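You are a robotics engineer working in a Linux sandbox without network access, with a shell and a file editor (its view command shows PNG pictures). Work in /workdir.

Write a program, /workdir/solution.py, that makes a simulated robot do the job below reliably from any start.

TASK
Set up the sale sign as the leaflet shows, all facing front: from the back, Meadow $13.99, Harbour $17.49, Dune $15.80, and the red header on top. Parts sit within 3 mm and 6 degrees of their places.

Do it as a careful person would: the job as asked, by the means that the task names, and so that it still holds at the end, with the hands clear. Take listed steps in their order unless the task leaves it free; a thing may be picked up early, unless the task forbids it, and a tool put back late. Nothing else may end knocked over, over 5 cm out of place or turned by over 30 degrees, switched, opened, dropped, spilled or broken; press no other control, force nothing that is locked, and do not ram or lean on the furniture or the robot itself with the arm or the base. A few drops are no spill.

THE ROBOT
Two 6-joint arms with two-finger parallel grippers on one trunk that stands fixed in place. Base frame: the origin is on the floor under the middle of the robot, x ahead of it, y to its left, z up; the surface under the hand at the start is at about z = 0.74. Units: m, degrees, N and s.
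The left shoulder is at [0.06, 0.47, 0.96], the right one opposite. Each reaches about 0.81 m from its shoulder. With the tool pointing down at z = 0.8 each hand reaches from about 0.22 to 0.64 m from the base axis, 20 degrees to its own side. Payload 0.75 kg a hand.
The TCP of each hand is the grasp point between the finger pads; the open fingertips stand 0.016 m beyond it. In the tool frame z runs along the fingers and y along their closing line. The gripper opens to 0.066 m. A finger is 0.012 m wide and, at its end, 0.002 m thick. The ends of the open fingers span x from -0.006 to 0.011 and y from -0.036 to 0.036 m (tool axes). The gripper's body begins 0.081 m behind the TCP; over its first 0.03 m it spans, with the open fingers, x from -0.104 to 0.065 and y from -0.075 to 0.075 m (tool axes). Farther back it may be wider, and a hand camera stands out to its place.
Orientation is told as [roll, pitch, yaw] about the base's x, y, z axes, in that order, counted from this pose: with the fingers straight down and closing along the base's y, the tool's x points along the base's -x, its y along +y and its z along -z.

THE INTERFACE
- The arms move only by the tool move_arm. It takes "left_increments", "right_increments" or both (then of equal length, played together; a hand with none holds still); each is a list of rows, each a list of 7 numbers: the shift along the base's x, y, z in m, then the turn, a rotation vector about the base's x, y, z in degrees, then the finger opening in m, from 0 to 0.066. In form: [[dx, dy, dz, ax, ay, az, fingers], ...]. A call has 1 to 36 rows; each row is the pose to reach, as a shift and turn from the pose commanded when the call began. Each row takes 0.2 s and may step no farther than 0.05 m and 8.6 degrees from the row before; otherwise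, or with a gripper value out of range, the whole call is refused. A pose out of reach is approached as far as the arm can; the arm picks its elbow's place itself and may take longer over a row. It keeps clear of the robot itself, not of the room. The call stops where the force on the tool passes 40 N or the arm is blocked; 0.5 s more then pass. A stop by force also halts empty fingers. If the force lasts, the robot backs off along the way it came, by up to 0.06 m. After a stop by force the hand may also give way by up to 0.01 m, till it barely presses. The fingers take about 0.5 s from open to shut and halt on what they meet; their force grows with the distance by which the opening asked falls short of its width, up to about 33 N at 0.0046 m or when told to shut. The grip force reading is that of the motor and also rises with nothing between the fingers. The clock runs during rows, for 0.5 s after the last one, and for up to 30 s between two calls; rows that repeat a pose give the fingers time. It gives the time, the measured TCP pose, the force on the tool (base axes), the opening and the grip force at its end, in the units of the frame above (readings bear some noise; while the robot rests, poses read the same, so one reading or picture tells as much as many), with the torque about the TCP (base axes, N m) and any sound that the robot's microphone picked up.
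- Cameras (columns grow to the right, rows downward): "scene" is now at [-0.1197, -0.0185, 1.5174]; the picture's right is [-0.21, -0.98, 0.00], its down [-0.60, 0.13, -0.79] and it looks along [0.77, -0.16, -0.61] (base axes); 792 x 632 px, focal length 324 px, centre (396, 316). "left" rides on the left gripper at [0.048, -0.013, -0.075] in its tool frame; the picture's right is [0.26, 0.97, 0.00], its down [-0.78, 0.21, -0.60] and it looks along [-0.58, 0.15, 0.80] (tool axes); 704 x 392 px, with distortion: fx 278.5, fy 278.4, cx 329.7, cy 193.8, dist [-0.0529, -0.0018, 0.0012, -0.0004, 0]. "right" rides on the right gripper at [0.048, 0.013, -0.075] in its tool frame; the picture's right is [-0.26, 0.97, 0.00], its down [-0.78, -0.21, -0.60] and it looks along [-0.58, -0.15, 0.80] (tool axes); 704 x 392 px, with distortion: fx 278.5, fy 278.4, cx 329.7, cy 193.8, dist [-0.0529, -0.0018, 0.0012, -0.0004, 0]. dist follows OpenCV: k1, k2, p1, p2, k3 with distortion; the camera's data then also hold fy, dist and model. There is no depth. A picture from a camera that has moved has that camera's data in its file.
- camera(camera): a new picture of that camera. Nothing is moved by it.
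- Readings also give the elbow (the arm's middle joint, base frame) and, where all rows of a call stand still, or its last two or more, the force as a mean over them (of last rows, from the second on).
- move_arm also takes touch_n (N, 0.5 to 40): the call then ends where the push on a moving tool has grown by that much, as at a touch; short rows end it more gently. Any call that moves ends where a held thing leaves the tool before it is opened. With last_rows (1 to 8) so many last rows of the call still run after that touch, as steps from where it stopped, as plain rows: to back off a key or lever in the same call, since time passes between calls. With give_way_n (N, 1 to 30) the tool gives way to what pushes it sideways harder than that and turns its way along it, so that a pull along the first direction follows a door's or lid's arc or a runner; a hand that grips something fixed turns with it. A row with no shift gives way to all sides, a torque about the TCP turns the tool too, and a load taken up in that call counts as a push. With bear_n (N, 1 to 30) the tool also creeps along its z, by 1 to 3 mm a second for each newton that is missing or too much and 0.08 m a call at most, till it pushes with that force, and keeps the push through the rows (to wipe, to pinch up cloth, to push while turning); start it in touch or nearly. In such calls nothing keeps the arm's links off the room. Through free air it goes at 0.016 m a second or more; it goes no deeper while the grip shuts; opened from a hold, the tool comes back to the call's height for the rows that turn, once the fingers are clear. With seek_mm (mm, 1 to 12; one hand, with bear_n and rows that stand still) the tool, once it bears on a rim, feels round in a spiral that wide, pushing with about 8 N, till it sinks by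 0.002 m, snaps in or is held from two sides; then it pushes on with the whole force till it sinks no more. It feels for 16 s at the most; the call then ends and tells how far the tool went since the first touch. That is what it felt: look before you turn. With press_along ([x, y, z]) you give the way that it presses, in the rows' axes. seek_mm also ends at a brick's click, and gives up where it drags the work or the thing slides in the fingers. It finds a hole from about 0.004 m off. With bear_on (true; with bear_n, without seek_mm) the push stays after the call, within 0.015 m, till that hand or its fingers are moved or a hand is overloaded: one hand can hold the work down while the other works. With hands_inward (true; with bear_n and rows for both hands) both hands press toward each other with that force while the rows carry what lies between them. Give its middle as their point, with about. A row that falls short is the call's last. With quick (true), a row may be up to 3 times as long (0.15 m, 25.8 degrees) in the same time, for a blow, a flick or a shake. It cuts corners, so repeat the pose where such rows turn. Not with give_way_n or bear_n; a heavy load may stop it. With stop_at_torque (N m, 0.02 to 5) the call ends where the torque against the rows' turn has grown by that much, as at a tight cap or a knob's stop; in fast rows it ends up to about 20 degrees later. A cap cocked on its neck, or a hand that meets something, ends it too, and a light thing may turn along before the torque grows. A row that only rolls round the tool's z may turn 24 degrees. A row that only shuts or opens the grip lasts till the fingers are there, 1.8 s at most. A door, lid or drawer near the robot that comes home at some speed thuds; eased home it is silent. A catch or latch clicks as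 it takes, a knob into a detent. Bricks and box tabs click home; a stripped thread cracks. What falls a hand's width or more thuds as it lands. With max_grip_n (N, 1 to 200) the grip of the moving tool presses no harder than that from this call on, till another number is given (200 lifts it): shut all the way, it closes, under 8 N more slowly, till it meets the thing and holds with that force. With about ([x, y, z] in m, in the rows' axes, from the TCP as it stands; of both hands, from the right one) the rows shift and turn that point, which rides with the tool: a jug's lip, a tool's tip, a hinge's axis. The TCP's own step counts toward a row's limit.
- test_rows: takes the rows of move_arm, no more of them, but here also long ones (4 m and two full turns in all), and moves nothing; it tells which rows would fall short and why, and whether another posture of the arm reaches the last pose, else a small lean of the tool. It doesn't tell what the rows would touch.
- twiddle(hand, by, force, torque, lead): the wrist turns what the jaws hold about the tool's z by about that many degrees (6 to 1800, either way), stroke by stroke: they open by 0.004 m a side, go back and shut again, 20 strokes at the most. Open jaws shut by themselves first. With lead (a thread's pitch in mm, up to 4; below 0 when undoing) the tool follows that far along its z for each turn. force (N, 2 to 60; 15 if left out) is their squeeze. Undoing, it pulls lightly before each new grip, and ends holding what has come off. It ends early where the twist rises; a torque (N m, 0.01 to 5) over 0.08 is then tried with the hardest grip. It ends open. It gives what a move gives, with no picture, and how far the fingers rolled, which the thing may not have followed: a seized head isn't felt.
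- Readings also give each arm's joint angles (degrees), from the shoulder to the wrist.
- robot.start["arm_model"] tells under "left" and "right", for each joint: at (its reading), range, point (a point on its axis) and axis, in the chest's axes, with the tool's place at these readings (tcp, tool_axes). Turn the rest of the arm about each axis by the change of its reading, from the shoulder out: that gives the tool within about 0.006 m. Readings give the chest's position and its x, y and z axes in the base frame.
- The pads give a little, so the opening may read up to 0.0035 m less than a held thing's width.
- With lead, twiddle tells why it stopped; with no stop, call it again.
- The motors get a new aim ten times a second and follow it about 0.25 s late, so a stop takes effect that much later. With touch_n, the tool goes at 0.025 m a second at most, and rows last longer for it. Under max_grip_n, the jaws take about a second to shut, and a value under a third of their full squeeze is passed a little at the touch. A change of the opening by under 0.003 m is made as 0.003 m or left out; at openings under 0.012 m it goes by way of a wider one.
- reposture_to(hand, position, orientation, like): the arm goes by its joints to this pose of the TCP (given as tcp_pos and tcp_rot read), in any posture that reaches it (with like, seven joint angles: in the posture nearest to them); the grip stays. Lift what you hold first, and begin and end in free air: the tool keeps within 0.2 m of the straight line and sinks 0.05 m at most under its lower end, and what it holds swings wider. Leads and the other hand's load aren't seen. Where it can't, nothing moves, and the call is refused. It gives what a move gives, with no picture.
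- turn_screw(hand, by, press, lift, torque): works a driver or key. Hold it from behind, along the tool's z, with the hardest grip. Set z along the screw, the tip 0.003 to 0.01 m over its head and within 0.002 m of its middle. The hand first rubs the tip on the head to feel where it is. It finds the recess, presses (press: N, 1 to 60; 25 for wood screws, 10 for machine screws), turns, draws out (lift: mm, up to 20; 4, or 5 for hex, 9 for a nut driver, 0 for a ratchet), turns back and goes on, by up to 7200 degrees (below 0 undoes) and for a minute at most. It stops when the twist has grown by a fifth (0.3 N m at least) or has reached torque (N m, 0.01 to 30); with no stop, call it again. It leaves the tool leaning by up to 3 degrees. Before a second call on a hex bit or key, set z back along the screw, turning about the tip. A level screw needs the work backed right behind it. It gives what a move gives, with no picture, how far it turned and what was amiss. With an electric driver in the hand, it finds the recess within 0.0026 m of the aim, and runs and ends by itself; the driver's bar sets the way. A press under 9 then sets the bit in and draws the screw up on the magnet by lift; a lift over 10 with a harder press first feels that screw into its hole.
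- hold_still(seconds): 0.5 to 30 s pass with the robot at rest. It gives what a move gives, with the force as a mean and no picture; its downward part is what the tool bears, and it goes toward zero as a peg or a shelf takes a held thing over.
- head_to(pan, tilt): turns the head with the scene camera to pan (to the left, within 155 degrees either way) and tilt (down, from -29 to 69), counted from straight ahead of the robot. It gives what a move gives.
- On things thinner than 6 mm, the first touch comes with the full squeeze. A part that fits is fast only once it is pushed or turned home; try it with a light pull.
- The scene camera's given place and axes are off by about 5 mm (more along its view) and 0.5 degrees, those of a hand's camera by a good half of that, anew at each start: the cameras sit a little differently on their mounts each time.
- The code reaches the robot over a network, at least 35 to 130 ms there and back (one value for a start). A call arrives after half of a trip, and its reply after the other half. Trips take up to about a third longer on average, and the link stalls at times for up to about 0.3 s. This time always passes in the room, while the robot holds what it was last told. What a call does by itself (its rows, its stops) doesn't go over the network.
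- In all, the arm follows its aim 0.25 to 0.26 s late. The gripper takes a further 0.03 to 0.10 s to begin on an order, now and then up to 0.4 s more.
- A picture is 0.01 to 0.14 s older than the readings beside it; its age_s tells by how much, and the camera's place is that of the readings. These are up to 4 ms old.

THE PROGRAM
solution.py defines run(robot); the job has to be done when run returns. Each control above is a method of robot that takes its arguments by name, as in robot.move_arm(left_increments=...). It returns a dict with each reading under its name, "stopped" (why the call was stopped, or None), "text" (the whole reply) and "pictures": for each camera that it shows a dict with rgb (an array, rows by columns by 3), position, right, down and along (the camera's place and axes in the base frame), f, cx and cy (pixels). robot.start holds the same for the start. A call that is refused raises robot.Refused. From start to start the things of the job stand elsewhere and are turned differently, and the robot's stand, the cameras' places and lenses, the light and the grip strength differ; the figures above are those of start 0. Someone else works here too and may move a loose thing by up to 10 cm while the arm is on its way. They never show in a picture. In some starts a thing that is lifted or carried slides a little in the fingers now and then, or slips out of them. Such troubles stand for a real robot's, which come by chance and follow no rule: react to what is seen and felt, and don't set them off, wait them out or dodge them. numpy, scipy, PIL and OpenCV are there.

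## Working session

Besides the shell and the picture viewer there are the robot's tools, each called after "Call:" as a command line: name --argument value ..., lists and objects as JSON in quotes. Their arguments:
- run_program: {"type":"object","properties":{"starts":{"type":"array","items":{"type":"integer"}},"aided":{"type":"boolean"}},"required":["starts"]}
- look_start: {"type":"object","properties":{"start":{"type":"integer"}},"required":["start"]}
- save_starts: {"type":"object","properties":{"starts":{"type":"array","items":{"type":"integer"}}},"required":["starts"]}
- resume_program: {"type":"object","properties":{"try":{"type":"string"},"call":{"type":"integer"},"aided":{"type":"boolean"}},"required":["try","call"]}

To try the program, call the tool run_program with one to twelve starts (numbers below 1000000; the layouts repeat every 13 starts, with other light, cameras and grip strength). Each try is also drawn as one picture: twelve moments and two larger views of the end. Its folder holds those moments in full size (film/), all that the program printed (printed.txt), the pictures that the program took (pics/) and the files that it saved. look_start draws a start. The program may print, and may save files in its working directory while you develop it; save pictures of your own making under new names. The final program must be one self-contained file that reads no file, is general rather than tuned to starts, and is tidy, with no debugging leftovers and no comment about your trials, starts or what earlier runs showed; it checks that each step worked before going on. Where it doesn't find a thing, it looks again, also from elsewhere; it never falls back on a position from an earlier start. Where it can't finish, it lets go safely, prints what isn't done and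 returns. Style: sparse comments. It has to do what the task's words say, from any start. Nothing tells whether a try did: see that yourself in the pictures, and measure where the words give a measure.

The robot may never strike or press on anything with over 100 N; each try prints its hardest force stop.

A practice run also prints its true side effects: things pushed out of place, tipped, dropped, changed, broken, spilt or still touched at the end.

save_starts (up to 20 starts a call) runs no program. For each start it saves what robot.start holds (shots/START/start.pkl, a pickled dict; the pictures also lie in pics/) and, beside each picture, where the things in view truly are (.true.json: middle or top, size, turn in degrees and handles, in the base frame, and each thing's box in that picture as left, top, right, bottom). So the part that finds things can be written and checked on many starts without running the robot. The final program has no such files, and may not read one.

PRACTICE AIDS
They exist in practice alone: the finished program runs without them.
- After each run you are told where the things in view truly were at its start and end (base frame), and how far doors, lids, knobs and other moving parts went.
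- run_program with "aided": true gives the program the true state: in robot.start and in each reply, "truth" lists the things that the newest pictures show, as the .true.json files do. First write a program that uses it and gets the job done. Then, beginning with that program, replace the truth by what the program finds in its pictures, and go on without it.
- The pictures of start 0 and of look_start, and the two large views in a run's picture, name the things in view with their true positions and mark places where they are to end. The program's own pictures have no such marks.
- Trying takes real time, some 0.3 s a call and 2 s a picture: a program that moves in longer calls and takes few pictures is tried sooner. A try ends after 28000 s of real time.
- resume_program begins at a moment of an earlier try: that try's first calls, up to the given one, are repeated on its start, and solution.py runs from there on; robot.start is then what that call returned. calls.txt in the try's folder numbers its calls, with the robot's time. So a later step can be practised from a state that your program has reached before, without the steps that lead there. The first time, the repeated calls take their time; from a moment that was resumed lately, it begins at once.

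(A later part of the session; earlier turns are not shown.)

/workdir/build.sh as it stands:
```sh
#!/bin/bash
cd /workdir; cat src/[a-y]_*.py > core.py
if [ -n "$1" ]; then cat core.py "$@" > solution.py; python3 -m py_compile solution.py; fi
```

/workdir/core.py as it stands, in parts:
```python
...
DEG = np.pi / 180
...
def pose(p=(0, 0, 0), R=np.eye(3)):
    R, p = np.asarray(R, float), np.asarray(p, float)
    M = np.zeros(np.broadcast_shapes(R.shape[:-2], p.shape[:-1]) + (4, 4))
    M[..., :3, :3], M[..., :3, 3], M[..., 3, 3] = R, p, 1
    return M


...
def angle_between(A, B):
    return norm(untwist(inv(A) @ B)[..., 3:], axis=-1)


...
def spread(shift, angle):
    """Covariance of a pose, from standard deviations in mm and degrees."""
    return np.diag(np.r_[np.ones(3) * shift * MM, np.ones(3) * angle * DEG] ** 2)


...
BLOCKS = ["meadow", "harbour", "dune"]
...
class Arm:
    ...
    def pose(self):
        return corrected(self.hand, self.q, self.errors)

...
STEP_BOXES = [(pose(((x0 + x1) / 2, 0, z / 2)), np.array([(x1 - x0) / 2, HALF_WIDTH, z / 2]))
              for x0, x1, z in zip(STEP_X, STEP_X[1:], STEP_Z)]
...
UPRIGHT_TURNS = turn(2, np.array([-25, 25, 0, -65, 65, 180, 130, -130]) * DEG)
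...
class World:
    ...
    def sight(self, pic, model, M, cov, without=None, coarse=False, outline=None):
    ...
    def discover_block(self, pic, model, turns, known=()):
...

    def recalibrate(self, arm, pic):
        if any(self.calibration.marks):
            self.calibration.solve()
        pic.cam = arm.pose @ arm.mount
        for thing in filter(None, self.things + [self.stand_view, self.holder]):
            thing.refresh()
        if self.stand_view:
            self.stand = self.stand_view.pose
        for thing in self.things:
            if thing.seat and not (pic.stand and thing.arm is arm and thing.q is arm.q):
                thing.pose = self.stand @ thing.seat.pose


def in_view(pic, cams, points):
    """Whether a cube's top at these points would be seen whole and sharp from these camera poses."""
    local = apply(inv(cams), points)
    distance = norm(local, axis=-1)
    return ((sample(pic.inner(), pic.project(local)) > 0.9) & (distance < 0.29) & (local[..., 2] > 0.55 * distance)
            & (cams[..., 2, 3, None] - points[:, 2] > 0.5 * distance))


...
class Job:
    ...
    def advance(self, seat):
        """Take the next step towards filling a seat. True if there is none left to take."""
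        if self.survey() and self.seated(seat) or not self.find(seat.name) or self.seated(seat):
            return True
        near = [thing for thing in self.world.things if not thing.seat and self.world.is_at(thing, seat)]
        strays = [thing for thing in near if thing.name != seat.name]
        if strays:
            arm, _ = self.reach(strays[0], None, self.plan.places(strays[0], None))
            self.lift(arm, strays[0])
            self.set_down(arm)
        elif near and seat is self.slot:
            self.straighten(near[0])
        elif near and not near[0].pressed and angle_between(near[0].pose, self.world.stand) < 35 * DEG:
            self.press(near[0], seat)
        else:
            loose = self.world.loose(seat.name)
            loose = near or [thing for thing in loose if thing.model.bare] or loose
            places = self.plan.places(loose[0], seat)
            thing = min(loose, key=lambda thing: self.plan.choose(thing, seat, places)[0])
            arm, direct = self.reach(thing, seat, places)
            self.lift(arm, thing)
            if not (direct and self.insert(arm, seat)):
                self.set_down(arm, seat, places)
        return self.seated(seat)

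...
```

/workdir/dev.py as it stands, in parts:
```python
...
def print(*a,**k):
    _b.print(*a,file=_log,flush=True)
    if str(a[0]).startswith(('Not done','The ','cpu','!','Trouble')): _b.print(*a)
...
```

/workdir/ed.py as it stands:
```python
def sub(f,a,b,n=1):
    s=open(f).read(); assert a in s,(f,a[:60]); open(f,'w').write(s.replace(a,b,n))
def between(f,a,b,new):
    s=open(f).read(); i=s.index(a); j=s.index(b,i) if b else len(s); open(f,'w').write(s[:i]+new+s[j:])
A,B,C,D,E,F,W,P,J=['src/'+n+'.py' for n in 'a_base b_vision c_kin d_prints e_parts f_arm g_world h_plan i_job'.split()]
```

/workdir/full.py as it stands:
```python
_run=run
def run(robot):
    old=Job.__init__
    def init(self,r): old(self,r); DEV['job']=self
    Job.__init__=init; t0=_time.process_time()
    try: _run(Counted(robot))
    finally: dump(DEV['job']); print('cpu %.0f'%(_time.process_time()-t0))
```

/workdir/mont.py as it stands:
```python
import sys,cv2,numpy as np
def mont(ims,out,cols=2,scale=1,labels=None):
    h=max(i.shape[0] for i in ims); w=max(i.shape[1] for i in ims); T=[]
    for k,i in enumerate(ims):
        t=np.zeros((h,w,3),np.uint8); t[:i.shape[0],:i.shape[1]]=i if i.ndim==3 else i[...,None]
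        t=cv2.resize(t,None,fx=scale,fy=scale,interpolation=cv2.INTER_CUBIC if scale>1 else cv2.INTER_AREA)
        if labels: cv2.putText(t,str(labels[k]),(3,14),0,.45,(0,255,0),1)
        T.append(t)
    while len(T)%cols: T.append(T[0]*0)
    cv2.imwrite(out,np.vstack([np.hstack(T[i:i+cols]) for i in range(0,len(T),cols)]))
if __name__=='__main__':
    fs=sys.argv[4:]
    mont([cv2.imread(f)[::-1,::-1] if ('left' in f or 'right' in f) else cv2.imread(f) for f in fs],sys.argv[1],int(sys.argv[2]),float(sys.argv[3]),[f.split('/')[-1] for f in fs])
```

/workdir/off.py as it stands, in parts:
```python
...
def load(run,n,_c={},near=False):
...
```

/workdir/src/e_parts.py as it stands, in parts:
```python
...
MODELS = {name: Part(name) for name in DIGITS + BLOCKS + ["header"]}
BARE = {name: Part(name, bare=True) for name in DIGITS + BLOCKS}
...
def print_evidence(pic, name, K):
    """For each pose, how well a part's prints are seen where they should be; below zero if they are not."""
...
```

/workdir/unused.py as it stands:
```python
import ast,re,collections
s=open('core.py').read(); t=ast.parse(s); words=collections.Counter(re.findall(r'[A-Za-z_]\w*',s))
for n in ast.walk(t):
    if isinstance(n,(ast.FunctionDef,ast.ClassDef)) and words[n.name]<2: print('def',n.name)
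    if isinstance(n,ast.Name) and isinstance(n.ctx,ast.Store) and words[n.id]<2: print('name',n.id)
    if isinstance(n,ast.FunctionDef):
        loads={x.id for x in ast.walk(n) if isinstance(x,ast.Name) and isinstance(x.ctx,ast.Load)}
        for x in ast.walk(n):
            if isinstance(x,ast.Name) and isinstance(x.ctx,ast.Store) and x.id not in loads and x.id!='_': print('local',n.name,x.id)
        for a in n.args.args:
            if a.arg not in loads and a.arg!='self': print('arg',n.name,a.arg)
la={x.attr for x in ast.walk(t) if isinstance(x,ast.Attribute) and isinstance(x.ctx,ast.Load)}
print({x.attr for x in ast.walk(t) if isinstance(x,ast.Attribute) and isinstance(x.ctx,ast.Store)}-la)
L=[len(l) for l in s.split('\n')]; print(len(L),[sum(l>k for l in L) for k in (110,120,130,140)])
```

```bash
cd /workdir && python3 - <<'E'
from ed import *
sub(J,"""        elif near and not near[0].pressed and angle_between(near[0].pose, self.world.stand) < 35 * DEG:
""","""        elif near and self.world.is_wedged(near[0]):
""")
sub(W,"""    def recalibrate(self""","""    def is_wedged(self, thing):
        """Whether a part at its pocket is seen nearly right, so that a push may send it home."""
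        return thing.sighted and not thing.pressed and angle_between(thing.pose, self.stand) < 35 * DEG

    def recalibrate(self""")
E
./build.sh; cat > t_71.py <<'E'
from off import *
import core
class A: pass
def world(r,skip):
    w=World([]); w.stand=r['stand']; w.fixtures=list(STEP_BOXES)
    for nm,P in r['things']:
        if norm(P[:3,3]-skip)>.02:
            t=A(); t.pose=P; t.model=MODELS[nm]; t.name=nm; w.things.append(t)
    return w
run='030_start71'
for n in (30,31,32,50,51):
    pic=load(run,n); r=pic.r
    M=[P for nm,P in r['things'] if nm=='meadow'][0]; w=world(r,M[:3,3])
    f=w.discover_block(pic,MODELS['meadow'],UPRIGHT_TURNS)
    print(n,'disc',[(round(s.likeness,2),round(s.fit.support,2),s.pose[:3,2].round(1),s.pose[:3,0].round(1)) for s in f])
    s=w.sight(pic,MODELS['meadow'],M,spread(4,3)); print('  sight',round(s.likeness,2),round(s.fit.support,2),s.pose[:3,2].round(1),s.pose[:3,0].round(1),print_evidence(pic,'meadow',s.fit.K@pose(R=BARE['meadow'].symmetries)))
E
python3 t_71.py; cat src/e_parts.py | sed -n 95,242p
```

```text
30 disc [(np.float64(0.86), np.float64(1.0), array([ 0.5, -0.9, -0. ]), array([ 0.,  0., -1.]))]
  sight 0.56 0.69 [-0.  0.  1.] [-0.5  0.9 -0. ] [ 0.   -0.74 -0.67 -0.08 -1.2   0.   -0.55 -0.13]
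31 disc [(np.float64(0.9), np.float64(0.99), array([ 0.5, -0.9,  0. ]), array([-0., -0., -1.]))]
  sight 0.9 0.98 [ 0.5 -0.9  0. ] [-0. -0. -1.] [-0.57  0.    0.    0.44  0.   -0.27  0.   -0.07]
32 disc [(np.float64(0.94), np.float64(1.0), array([ 0.5, -0.9, -0. ]), array([ 0.,  0., -1.]))]
  sight 0.54 0.94 [ 0. -0.  1.] [-0.5  0.8  0. ] [-0.52  0.   -0.21  0.   -0.29 -0.29  0.    0.15]
50 disc [(np.float64(0.92), np.float64(1.0), array([ 0.2, -1. , -0. ]), array([ 0.,  0., -1.]))]
  sight 0.55 0.82 [ 0.  -0.1  1. ] [-0.2  1.   0.1] [-0.37  0.   -0.12  0.05 -0.3  -0.18  0.    0.07]
51 disc []
  sight 0.55 0.81 [ 0.  -0.1  1. ] [-0.2  1.   0.1] [-0.36  0.   -0.13  0.05 -0.32 -0.19  0.    0.09]
        ridge, out = unit(sides.sum(1)), unit(np.cross(self.along[:self.rim], ray))
        return np.where(low[:, None] < GRAZING, out * np.sign((out * ridge).sum(1))[:, None], ridge), low, high

    def edges_from(self, eye):
        P, keep = super().edges_from(eye)
        out, low, high = self.rounded_edges(eye)
        keep[:self.rim] = (low * high < 0) | (low > GRAZING)
        return np.r_[P[:self.rim] + BEVEL * out, P[self.rim:]], keep

    def shades_from(self, eye):
        """The prints, and the colour on both sides of the outline, but for grazing faces. Failing both, the edges."""
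        groups = super().shades_from(eye)
        out, low, high = self.rounded_edges(eye)
        P = self.edge[:self.rim] + BEVEL * out
        out = out * np.clip(norm(eye - P, axis=1, keepdims=True) / 130, 0.6 * MM, 3 * MM)
        outline = low * high < 0
        if self.name not in DIGITS:
            within = [(P - d * out)[(low < GRAZING) & (high > GRAZING)] for d in (1, 2.6)]
            groups.insert(0, contrast(self.name, within, [(P + d * out)[outline] for d in (1, 2.6)]))
        beside = [(P + d * out)[outline] for d in (-3, 3, 6)]
        return groups or [contrast("edges", [P[outline | (low > GRAZING)]], beside)]

    def corners(self):
        return grid(*np.c_[-self.half, self.half])


class Assembly(Stand):
    """The stand with the parts that sit in it, which are its clearest marks."""

    def __init__(self, seats):
        super().__init__()
        self.play = 0.03 * MM * len(seats)
        self.members = [(MODELS[seat.name], seat.pose[:3, 3]) for seat in seats]
        self.along = np.concatenate([self.along] + [model.along for model, _ in self.members])
        self.sign = np.concatenate([self.sign] + [model.sign for model, _ in self.members])

    def edges_from(self, eye):
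        edges = [super().edges_from(eye)]
        for model, p in self.members:
            P, keep = model.edges_from(eye - p)
            edges.append((P + p, keep & (P[:, 2] > -4 * MM)))
        return map(np.concatenate, zip(*edges))


MODELS = {name: Part(name) for name in DIGITS + BLOCKS + ["header"]}
BARE = {name: Part(name, bare=True) for name in DIGITS + BLOCKS}
STAND = Stand()
DISC = np.array([p for p in grid(range(-12, 13), range(-12, 13)) if norm(p) < 12.4])
DIGIT_TURNS = np.arange(36) * 10 * DEG


def standardised(rows):
    return unit(rows - rows.mean(-1, keepdims=True))


DIGIT_VIEWS = standardised(np.array([[top_print(digit, DISC @ rot(2, a)[:2, :2] * MM) for a in DIGIT_TURNS]
                                     for digit in DIGITS]))


def level_view(pic, height, step=MM, radius=0.33):
    """The picture as seen from above on the surface height(P): points, pixels, and where it is seen well."""
    ticks = np.arange(-radius, radius, step)
    eye = pic.cam[:3, 3]
    P = np.dstack([*np.meshgrid(eye[0] + ticks, eye[1] + ticks, indexing="ij"), np.zeros((len(ticks),) * 2)])
    P[..., 2] = height(P)
    local = apply(inv(pic.cam), P)
    uv = pic.project(local)
    distance = norm(local, axis=2)
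    good = ((sample(pic.free, uv) > 0.99) & (distance < radius)
            & (local[..., 2] > 0.45 * distance) & (eye[2] - P[..., 2] > 0.33 * distance))
    return P, uv, good


def digit_guesses(pic, ground):
    """Rough poses of the upright cubes in a picture, each with its likeliest digits."""
    P, uv, good = level_view(pic, lambda P: ground(P) + PART_HEIGHT)
    grey = sample(pic.grey, uv)
    white = cv2.morphologyEx(grey, cv2.MORPH_CLOSE, np.ones((7, 7)))
    dark = (1 - grey / (white + 1)) * good
    ink = cv2.GaussianBlur(dark * (white > 0.45 * np.percentile(pic.grey, 90)), (0, 0), 4.5)
    peaks = (ink == cv2.dilate(ink, np.ones((13, 13)))) & (ink > 0.08) & (cv2.blur(1. * good, (25, 25)) > 0.85)
    peaks[:20] = peaks[-20:] = peaks[:, :20] = peaks[:, -20:] = False
    shifts, guesses = grid(range(-5, 6), range(-5, 6)).astype(int), []
    for peak in np.argwhere(peaks):
        at = (peak + shifts[:, None] + DISC).astype(int)
        scores = DIGIT_VIEWS @ standardised(dark[at[..., 0], at[..., 1]]).T
        best = np.unravel_index(scores.argmax(), scores.shape)
        if scores[best] > 0.6:
            order = np.argsort(-scores.max((1, 2)))[:3]
            guess = []
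            for i in order[scores.max((1, 2))[order] > scores[best] - 0.1]:
                a, s = np.unravel_index(scores[i].argmax(), scores[i].shape)
                middle = P[tuple(peak + shifts[s])] - PART_HEIGHT / 2 * UP
                guess.append((DIGITS[i], pose(middle, rot(2, DIGIT_TURNS[a]))))
            guesses.append(guess)
    return guesses


def cube_guesses(pic, ground):
    """Rough poses of bright squares at the height of a cube's top."""
    P, uv, good = level_view(pic, lambda P: ground(P) + PART_HEIGHT - MM)
    edges = sample(pic.feature("edges"), uv) * good
    bright = cv2.blur(1. * good * (sample(pic.grey, uv) > 0.5 * np.percentile(pic.grey, 90)), (21, 21)) > 0.7
    scores, turns = [], np.arange(0, 90, 7.5) * DEG
    for a in turns:
        size = np.abs(grid(range(-27, 28), range(-27, 28)) @ rot(2, a)[:2, :2]).max(1).reshape(55, 55)
        rim, beside = 1. * (np.abs(size - 13) < 1.2), 1. * (np.abs(np.abs(size - 13) - 4) < 1.2)
        scores.append(cv2.filter2D(edges, -1, rim / rim.sum() - beside / beside.sum()) * bright)
    score = np.max(scores, 0)
    peaks = np.argwhere((score == cv2.dilate(score, np.ones((9, 9)))) & (score > 0.2))
    return [pose(P[i, j] - (PART_HEIGHT / 2 - MM) * UP, rot(2, turns[np.argmax([s[i, j] for s in scores])]))
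            for i, j in sorted(peaks, key=lambda at: -score[tuple(at)])]


def colour_guesses(pic, name, ground):
    """Rough places of the patches that have a part's colour and about its size."""
    half = MODELS[name].half
    _, _, stats, centres = cv2.connectedComponentsWithStats((pic.feature(name, 1) * pic.free > 0.4).astype(np.uint8))
    places = []
    for area, centre in sorted(zip(stats[1:, 4], map(tuple, centres[1:])), reverse=True)[:4]:
        p = pic.on_level([centre], TABLE_Z + half[2])[0]
        p = pic.on_level([centre], ground(p) + half[2] + (HOLDER_FLOOR if name == "header" else 0))[0]
        size = area * (norm(p - pic.cam[:3, 3]) / pic.f[0]) ** 2 / (4 * half[1] * half[2])
        if 0.15 < size < 3:
            places.append(p)
    return places


def print_evidence(pic, name, K):
    """For each pose, how well a part's prints are seen where they should be; below zero if they are not."""
    total = 0
    for feature, P, values, normal in MODELS[name].shades:
        facing = unit(inv(K)[..., :3, 3] - P.mean(0)) @ normal > 0.25
        in_view = sample(pic.free, pic.project(apply(K, P))).mean(-1) > 0.7
        total = total + facing * in_view * (likeness(pic, [(feature, P, values)], K, 1) - 0.4)
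    return total


class Sighting:
    """A model fitted to a picture: its pose in the base frame, and how well it explains the picture."""

    def __init__(self, pic, model, fit, screens=()):
        self.model, self.fit, self.pose = model, fit, pic.cam @ fit.K
        groups = open_groups(model, inv(fit.K)[:3, 3], screens)
        self.likeness = likeness(pic, groups, fit.K, 0) if groups else 0
        self.score = self.likeness + 0.5 * fit.support
        margin = min(self.likeness - model.least_likeness, fit.support - model.least_support)
        self.good, self.clear = margin > 0, margin > model.clear_margin  File "<stdin>", line 5
    sub(W,"""    def recalibrate(self""","""    def is_wedged(self, thing):
                                         ^^^^^^^^^^^^^^^^^^^^^^^^^^^^^^^^^^
SyntaxError: invalid syntax. Perhaps you forgot a comma?
```

```bash
cd /workdir && python3 - <<'E'
from ed import *
sub(J,'''        elif near and not near[0].pressed and angle_between(near[0].pose, self.world.stand) < 35 * DEG:
''','''        elif near and self.world.is_wedged(near[0]):
''')
sub(W,'''    def recalibrate(self''','''    def is_wedged(self, thing):
        """Whether a part at its pocket is seen nearly right, so that a push may send it home."""
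        return thing.sighted and not thing.pressed and angle_between(thing.pose, self.stand) < 35 * DEG

    def recalibrate(self''')
E
./build.sh; cat > t_disc.py <<'E'
# does the evidence threshold hinder first discovery of upright blocks?
from off import *
import core,sys
from t_w import world
tot=[]
for run in sorted(glob.glob('runs/030_*')):
    run=run[5:]; out=[]
    for n in range(0,14):
        pic=load(run,n); r=pic.r
        if r['held']: break
        fin=load(run,14).r
        for nm,P in fin['things']:
            if nm in BLOCKS and norm(P[:3,3]-pic.cam[:3,3])<.3 and in_view(pic,pic.cam,P[None,:3,3]+[0,0,.014])[0]:
                w=world(r,P[:3,3]); s=w.sight(pic,MODELS[nm],P,spread(6,4),coarse=True)
                if s.clear: tot.append(print_evidence(pic,nm,s.fit.K))
print(len(tot),np.sort(tot).round(2))
E
sed -n 1,10p t_tilt.py > t_w.py; time python3 t_disc.py
```

```text
38 [0.12 0.13 0.3  0.46 0.48 0.51 0.53 0.53 0.54 0.55 0.56 0.56 0.58 0.58 0.58 0.63 0.77 0.77 0.78 0.8  0.81 0.81 0.82 0.83 0.83 0.84 0.85 0.85 0.86 0.87 0.87 0.89 0.89 0.9  0.91 0.93 0.94 0.94]
real	0m10.720s
user	0m10.542s
sys	0m0.493s
```

```bash
cd /workdir && grep -n -E "=====|--|hea" runs/030_start70/log.txt | tail -42 | cut -c1-170; ./build.sh dev.py full.py
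```

```text
344:  -- reach c681
345:L189 c683 r S0.94/1404 [hea 1 3 1 9 4 7 5] lean5.1 pitch-0.4 z820 off[-4.5 -0.6  1.  -0.1 -5.3 -0.3]
346:  -- view c689
347:L190 c691 r S0.94/2126 [hea 1 8 9 3 0 9 9 4 1 5] lean5.6 pitch0.1 z819 off[-3.2  0.8 -0.3  0.1 -5.6  0. ]
348:  -- view c691
349:L191 c693 r S0.92/396 [hea] lean5.8 pitch-0.1 z819 off[-3.5  1.   0.2 -0.1 -5.6 -0.2]
350:  -- straighten c693
351:  -- reach c693
352:L192 c695 r S0.95/1384 [hea 1 3 1 9 4 7 5] lean5.3 pitch-0.5 z819 off[-4.2 -0.5  0.8 -0.2 -5.5 -0.3]
353:  -- view c702
354:L193 c704 r S0.96/472 [hea] lean5.4 pitch-0.1 z819 off[-3.7  0.9  0.1  0.  -5.4 -0.1]
355:  -- view c704
356:L194 c706 r S0.94/2217 [hea 1 8 9 3 9 9 4 1 5] lean5.5 pitch0.3 z818 off[-2.3  1.4 -0.9  0.3 -5.5  0.3]
357:  -- straighten c706
358:  -- reach c706
359:L195 c708 r S0.94/1287 [hea 1 3 1 9 4 7 5] lean5.2 pitch-0.3 z819 off[-4.  -0.4  1.  -0.1 -5.4 -0.3]
360:  -- view c714
361:L196 c716 r S0.94/2060 [hea 1 8 9 3 0 9 9 4 1 5] lean5.6 pitch0.2 z819 off[-2.9  1.  -0.5  0.2 -5.5  0.1]
362:  -- view c716
363:L197 c718 r S0.86/381 [hea] lean5.7 pitch-0.0 z819 off[-3.4  0.7  0.   0.2 -5.7  0.1]
364:  -- straighten c718
365:  -- reach c718
366:L198 c720 r S0.95/1411 [hea 1 3 1 9 4 7 5] lean5.3 pitch-0.4 z819 off[-4.2 -0.2  0.7 -0.1 -5.5 -0.3]
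367:  -- view c726
368:L199 c728 r S0.97/483 [hea] lean5.2 pitch0.0 z819 off[-3.5  0.7 -0.1  0.3 -5.2  0.1]
369:  -- view c728
370:L200 c730 r S0.95/2228 [hea 1 8 9 3 9 9 4 1 5] lean5.5 pitch0.1 z819 off[-2.9  1.1 -0.5  0.2 -5.4  0.1]
371:  -- straighten c730
372:  -- reach c730
373:L201 c732 r S0.94/1273 [hea 1 3 1 9 4 7 5] lean5.1 pitch-0.7 z821 off[-4.8 -2.2  1.6 -0.5 -5.2 -0.5]
374:  -- view c740
375:L202 c742 r S0.97/503 [hea] lean0.1 pitch0.1 z819 off[-0.6  0.7 -0.   0.3 -0.1  0.2]
376:  -- inspect c742
377:  -- view c742
378:L203 c744 r S0.95/2354 [hea 1 8 9 3 9 9 4 1 5] lean0.4 pitch0.2 z819 off[ 0.3  1.  -0.5  0.2 -0.4  0.2]
379:  -- view c744
380:L204 c746 r S0.92/1007 [hea mea 3 9 1] lean0.2 pitch-0.1 z818 off[-1.7  0.7 -0.3 -0.2  0.2  0.1]
381:  -- view c746
382:L205 c748 r S0.94/1974 [hea 1 mea dun 8 0 har 2 5] lean-0.1 pitch-0.0 z818 off[-0.2  1.1 -0.7 -0.3 -0.   0.1]
383:  -- view c748
384:L206 c750 r S0.91/1867 [hea 9 3 har 1 4 1 7] lean-0.2 pitch0.1 z818 off[-0.3  0.  -0.9  0.  -0.  -0. ]
389:hea(680,-105,817,0) 1(501,-94,767,0) mea(633,-21,791,0) dun(501,-21,767,0) 8(501,-168,767,0) 9(568,-200,778,0) 3(632,-125,791,0) 0(502,-200,767,0) har(566,-22,779,0) 
```

Call:
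resume_program --try "030_start70" --call 680

```text
start 70: the program ran to its end; ended at 1423 s after 125 calls; force stops 0; side effects: none; picture: runs/031_start70/film.png
truly, at the start (base frame, m): dune style block middle [0.391, -0.204, 0.754], turned -81.0 degrees; harbour style block middle [0.428, -0.404, 0.754], turned -93.0 degrees; meadow style block middle [0.597, -0.337, 0.754], turned -76.0 degrees; number one cube middle [0.423, 0.093, 0.754], turned -126.0 degrees; number five cube middle [0.729, 0.188, 0.754], turned -56.0 degrees; number eight cube middle [0.632, 0.053, 0.754], turned -70.0 degrees; number zero cube middle [0.444, -0.312, 0.754], turned -120.0 degrees; number one cube middle [0.521, -0.384, 0.754], turned -93.0 degrees; number seven cube middle [0.537, 0.08, 0.754], turned -57.0 degrees; number four cube middle [0.56, 0.139, 0.754], turned -134.0 degrees; number nine cube middle [0.613, 0.139, 0.754], turned -107.0 degrees; number one cube middle [0.424, 0.15, 0.754], turned -65.0 degrees; number three cube middle [0.608, 0.235, 0.754], turned -108.0 degrees; number nine cube middle [0.452, 0.211, 0.754], turned -85.0 degrees; number nine cube middle [0.54, 0.298, 0.754], turned -57.0 degrees; sale header middle [0.674, -0.381, 0.781], turned -91.0 degrees
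truly, at the end (base frame, m): dune style block middle [0.504, -0.026, 0.767], turned -90.0 degrees; harbour style block middle [0.569, -0.027, 0.779], turned -90.0 degrees; meadow style block middle [0.636, -0.026, 0.791], turned -90.0 degrees; number one cube middle [0.503, -0.098, 0.767], turned -90.0 degrees; number five cube middle [0.504, -0.13, 0.767], turned -90.0 degrees; number eight cube middle [0.503, -0.173, 0.767], turned -90.0 degrees; number zero cube middle [0.503, -0.205, 0.767], turned -90.0 degrees; number one cube middle [0.569, -0.098, 0.779], turned -90.0 degrees; number seven cube middle [0.57, -0.13, 0.779], turned -90.0 degrees; number four cube middle [0.57, -0.172, 0.779], turned -90.0 degrees; number nine cube middle [0.57, -0.204, 0.779], turned -90.0 degrees; number one cube middle [0.636, -0.098, 0.791], turned -91.0 degrees; number three cube middle [0.635, -0.131, 0.791], turned -90.0 degrees; number nine cube middle [0.636, -0.171, 0.791], turned -90.0 degrees; number nine cube middle [0.636, -0.204, 0.791], turned -90.0 degrees; sale header middle [0.682, -0.109, 0.819], turned -90.0 degrees
The sign is set up.
cpu 28
```

```bash
cd /workdir && ls runs | tail -3 && tail -22 runs/031_start70/log.txt | cut -c1-170
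```

```text
030_start74
030_start75
031_start70
  -- view c94
L28 c96 r S0.96/471 [hea] lean6.2 pitch-0.1 z819 off[-3.4  0.7  0.2  0.1 -6.1 -0. ]
  -- straighten c96
  -- reach c96
L29 c98 r S0.95/1400 [hea 9 9 4 3 7 1 5 1] lean5.1 pitch-0.7 z820 off[-4.7 -1.3  1.2 -0.4 -5.3 -0.4]
  -- view c110
L30 c112 r S0.95/2118 [hea 9 9 4 9 8 3 1 1 5] lean0.4 pitch0.0 z819 off[-0.3  0.7 -0.4  0.1 -0.3 -0. ]
  -- inspect c112
  -- view c112
L31 c114 r S0.95/2100 [hea 9 9 4 9 8 3 1 1 5] lean0.4 pitch0.1 z818 off[-0.1  0.8 -0.2  0.2 -0.3  0.1]
  -- view c114
L32 c116 r S0.92/1634 [hea 9 9 har 3 7 mea 2 1] lean0.6 pitch0.1 z818 off[-1.2  1.  -0.9 -0.1  0.  -0.2]
  -- view c116
L33 c118 r S0.96/1865 [hea 9 9 4 0 9 8 1 5] lean0.5 pitch0.1 z820 off[-0.6  1.  -0.8 -0.5 -0.2 -0.3]
  -- view c118
L34 c120 r S0.94/2111 [hea har 0 8 dun 1 5 mea 2] lean0.0 pitch0.1 z818 off[-0.2  1.  -0.6 -0.2  0.   0.1]
The sign is set up.
left off [ 0.3 -0.   0.1  0.1  0.7 -1. ] gain [0.1 0.  0.1 0.1 0.1 0. ] shift [ 0.   0.6 -0.6]
right off [-0.2  0.3 -0.3  1.3  0.1 -3.2] gain [-0.1  0.1  0.1  0.2 -0.1 -0. ] shift [-1.5 -0.8 -0.6]
stand [ 470.1 -108.3    0.5]
hea(681,-105,818,0) 9(635,-201,791,0) 9(635,-168,791,0) har(567,-23,779,0) 4(569,-169,779,0) 0(503,-202,767,0) 9(569,-201,779,0) 8(503,-170,767,0) 3(635,-126,791,0) 7(569
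cpu 28
```

```bash
cd /workdir && grep -c straighten runs/031_start70/log.txt; ./build.sh && cp core.py solution.py && python3 unused.py; awk 'length>120' src/*.py | wc -l; rm -rf src_v8; cp -r src src_v8; cp core.py core_032.py; python3 -m py_compile solution.py && grep -n -E "open\(|pickle|print\(" solution.py | cut -c1-140
```

```text
1
def run
arg hidden eye
arg entered tries
set()
2134 [72, 0, 0, 0]
0
617:def top_print(digit, P):
675:        self.add_shade("light", P, -top_print(self.name, P), UP)
677:        self.add_shade("light", on_front(P), -top_print(self.name, P), FRONT)
738:DIGIT_VIEWS = standardised(np.array([[top_print(digit, DISC @ rot(2, a)[:2, :2] * MM) for a in DIGIT_TURNS]
2110:                print(f"Trouble: {mishap}.")
2133:    print("Not done: " + ", ".join(missing) if missing else "The sign is set up.")
```

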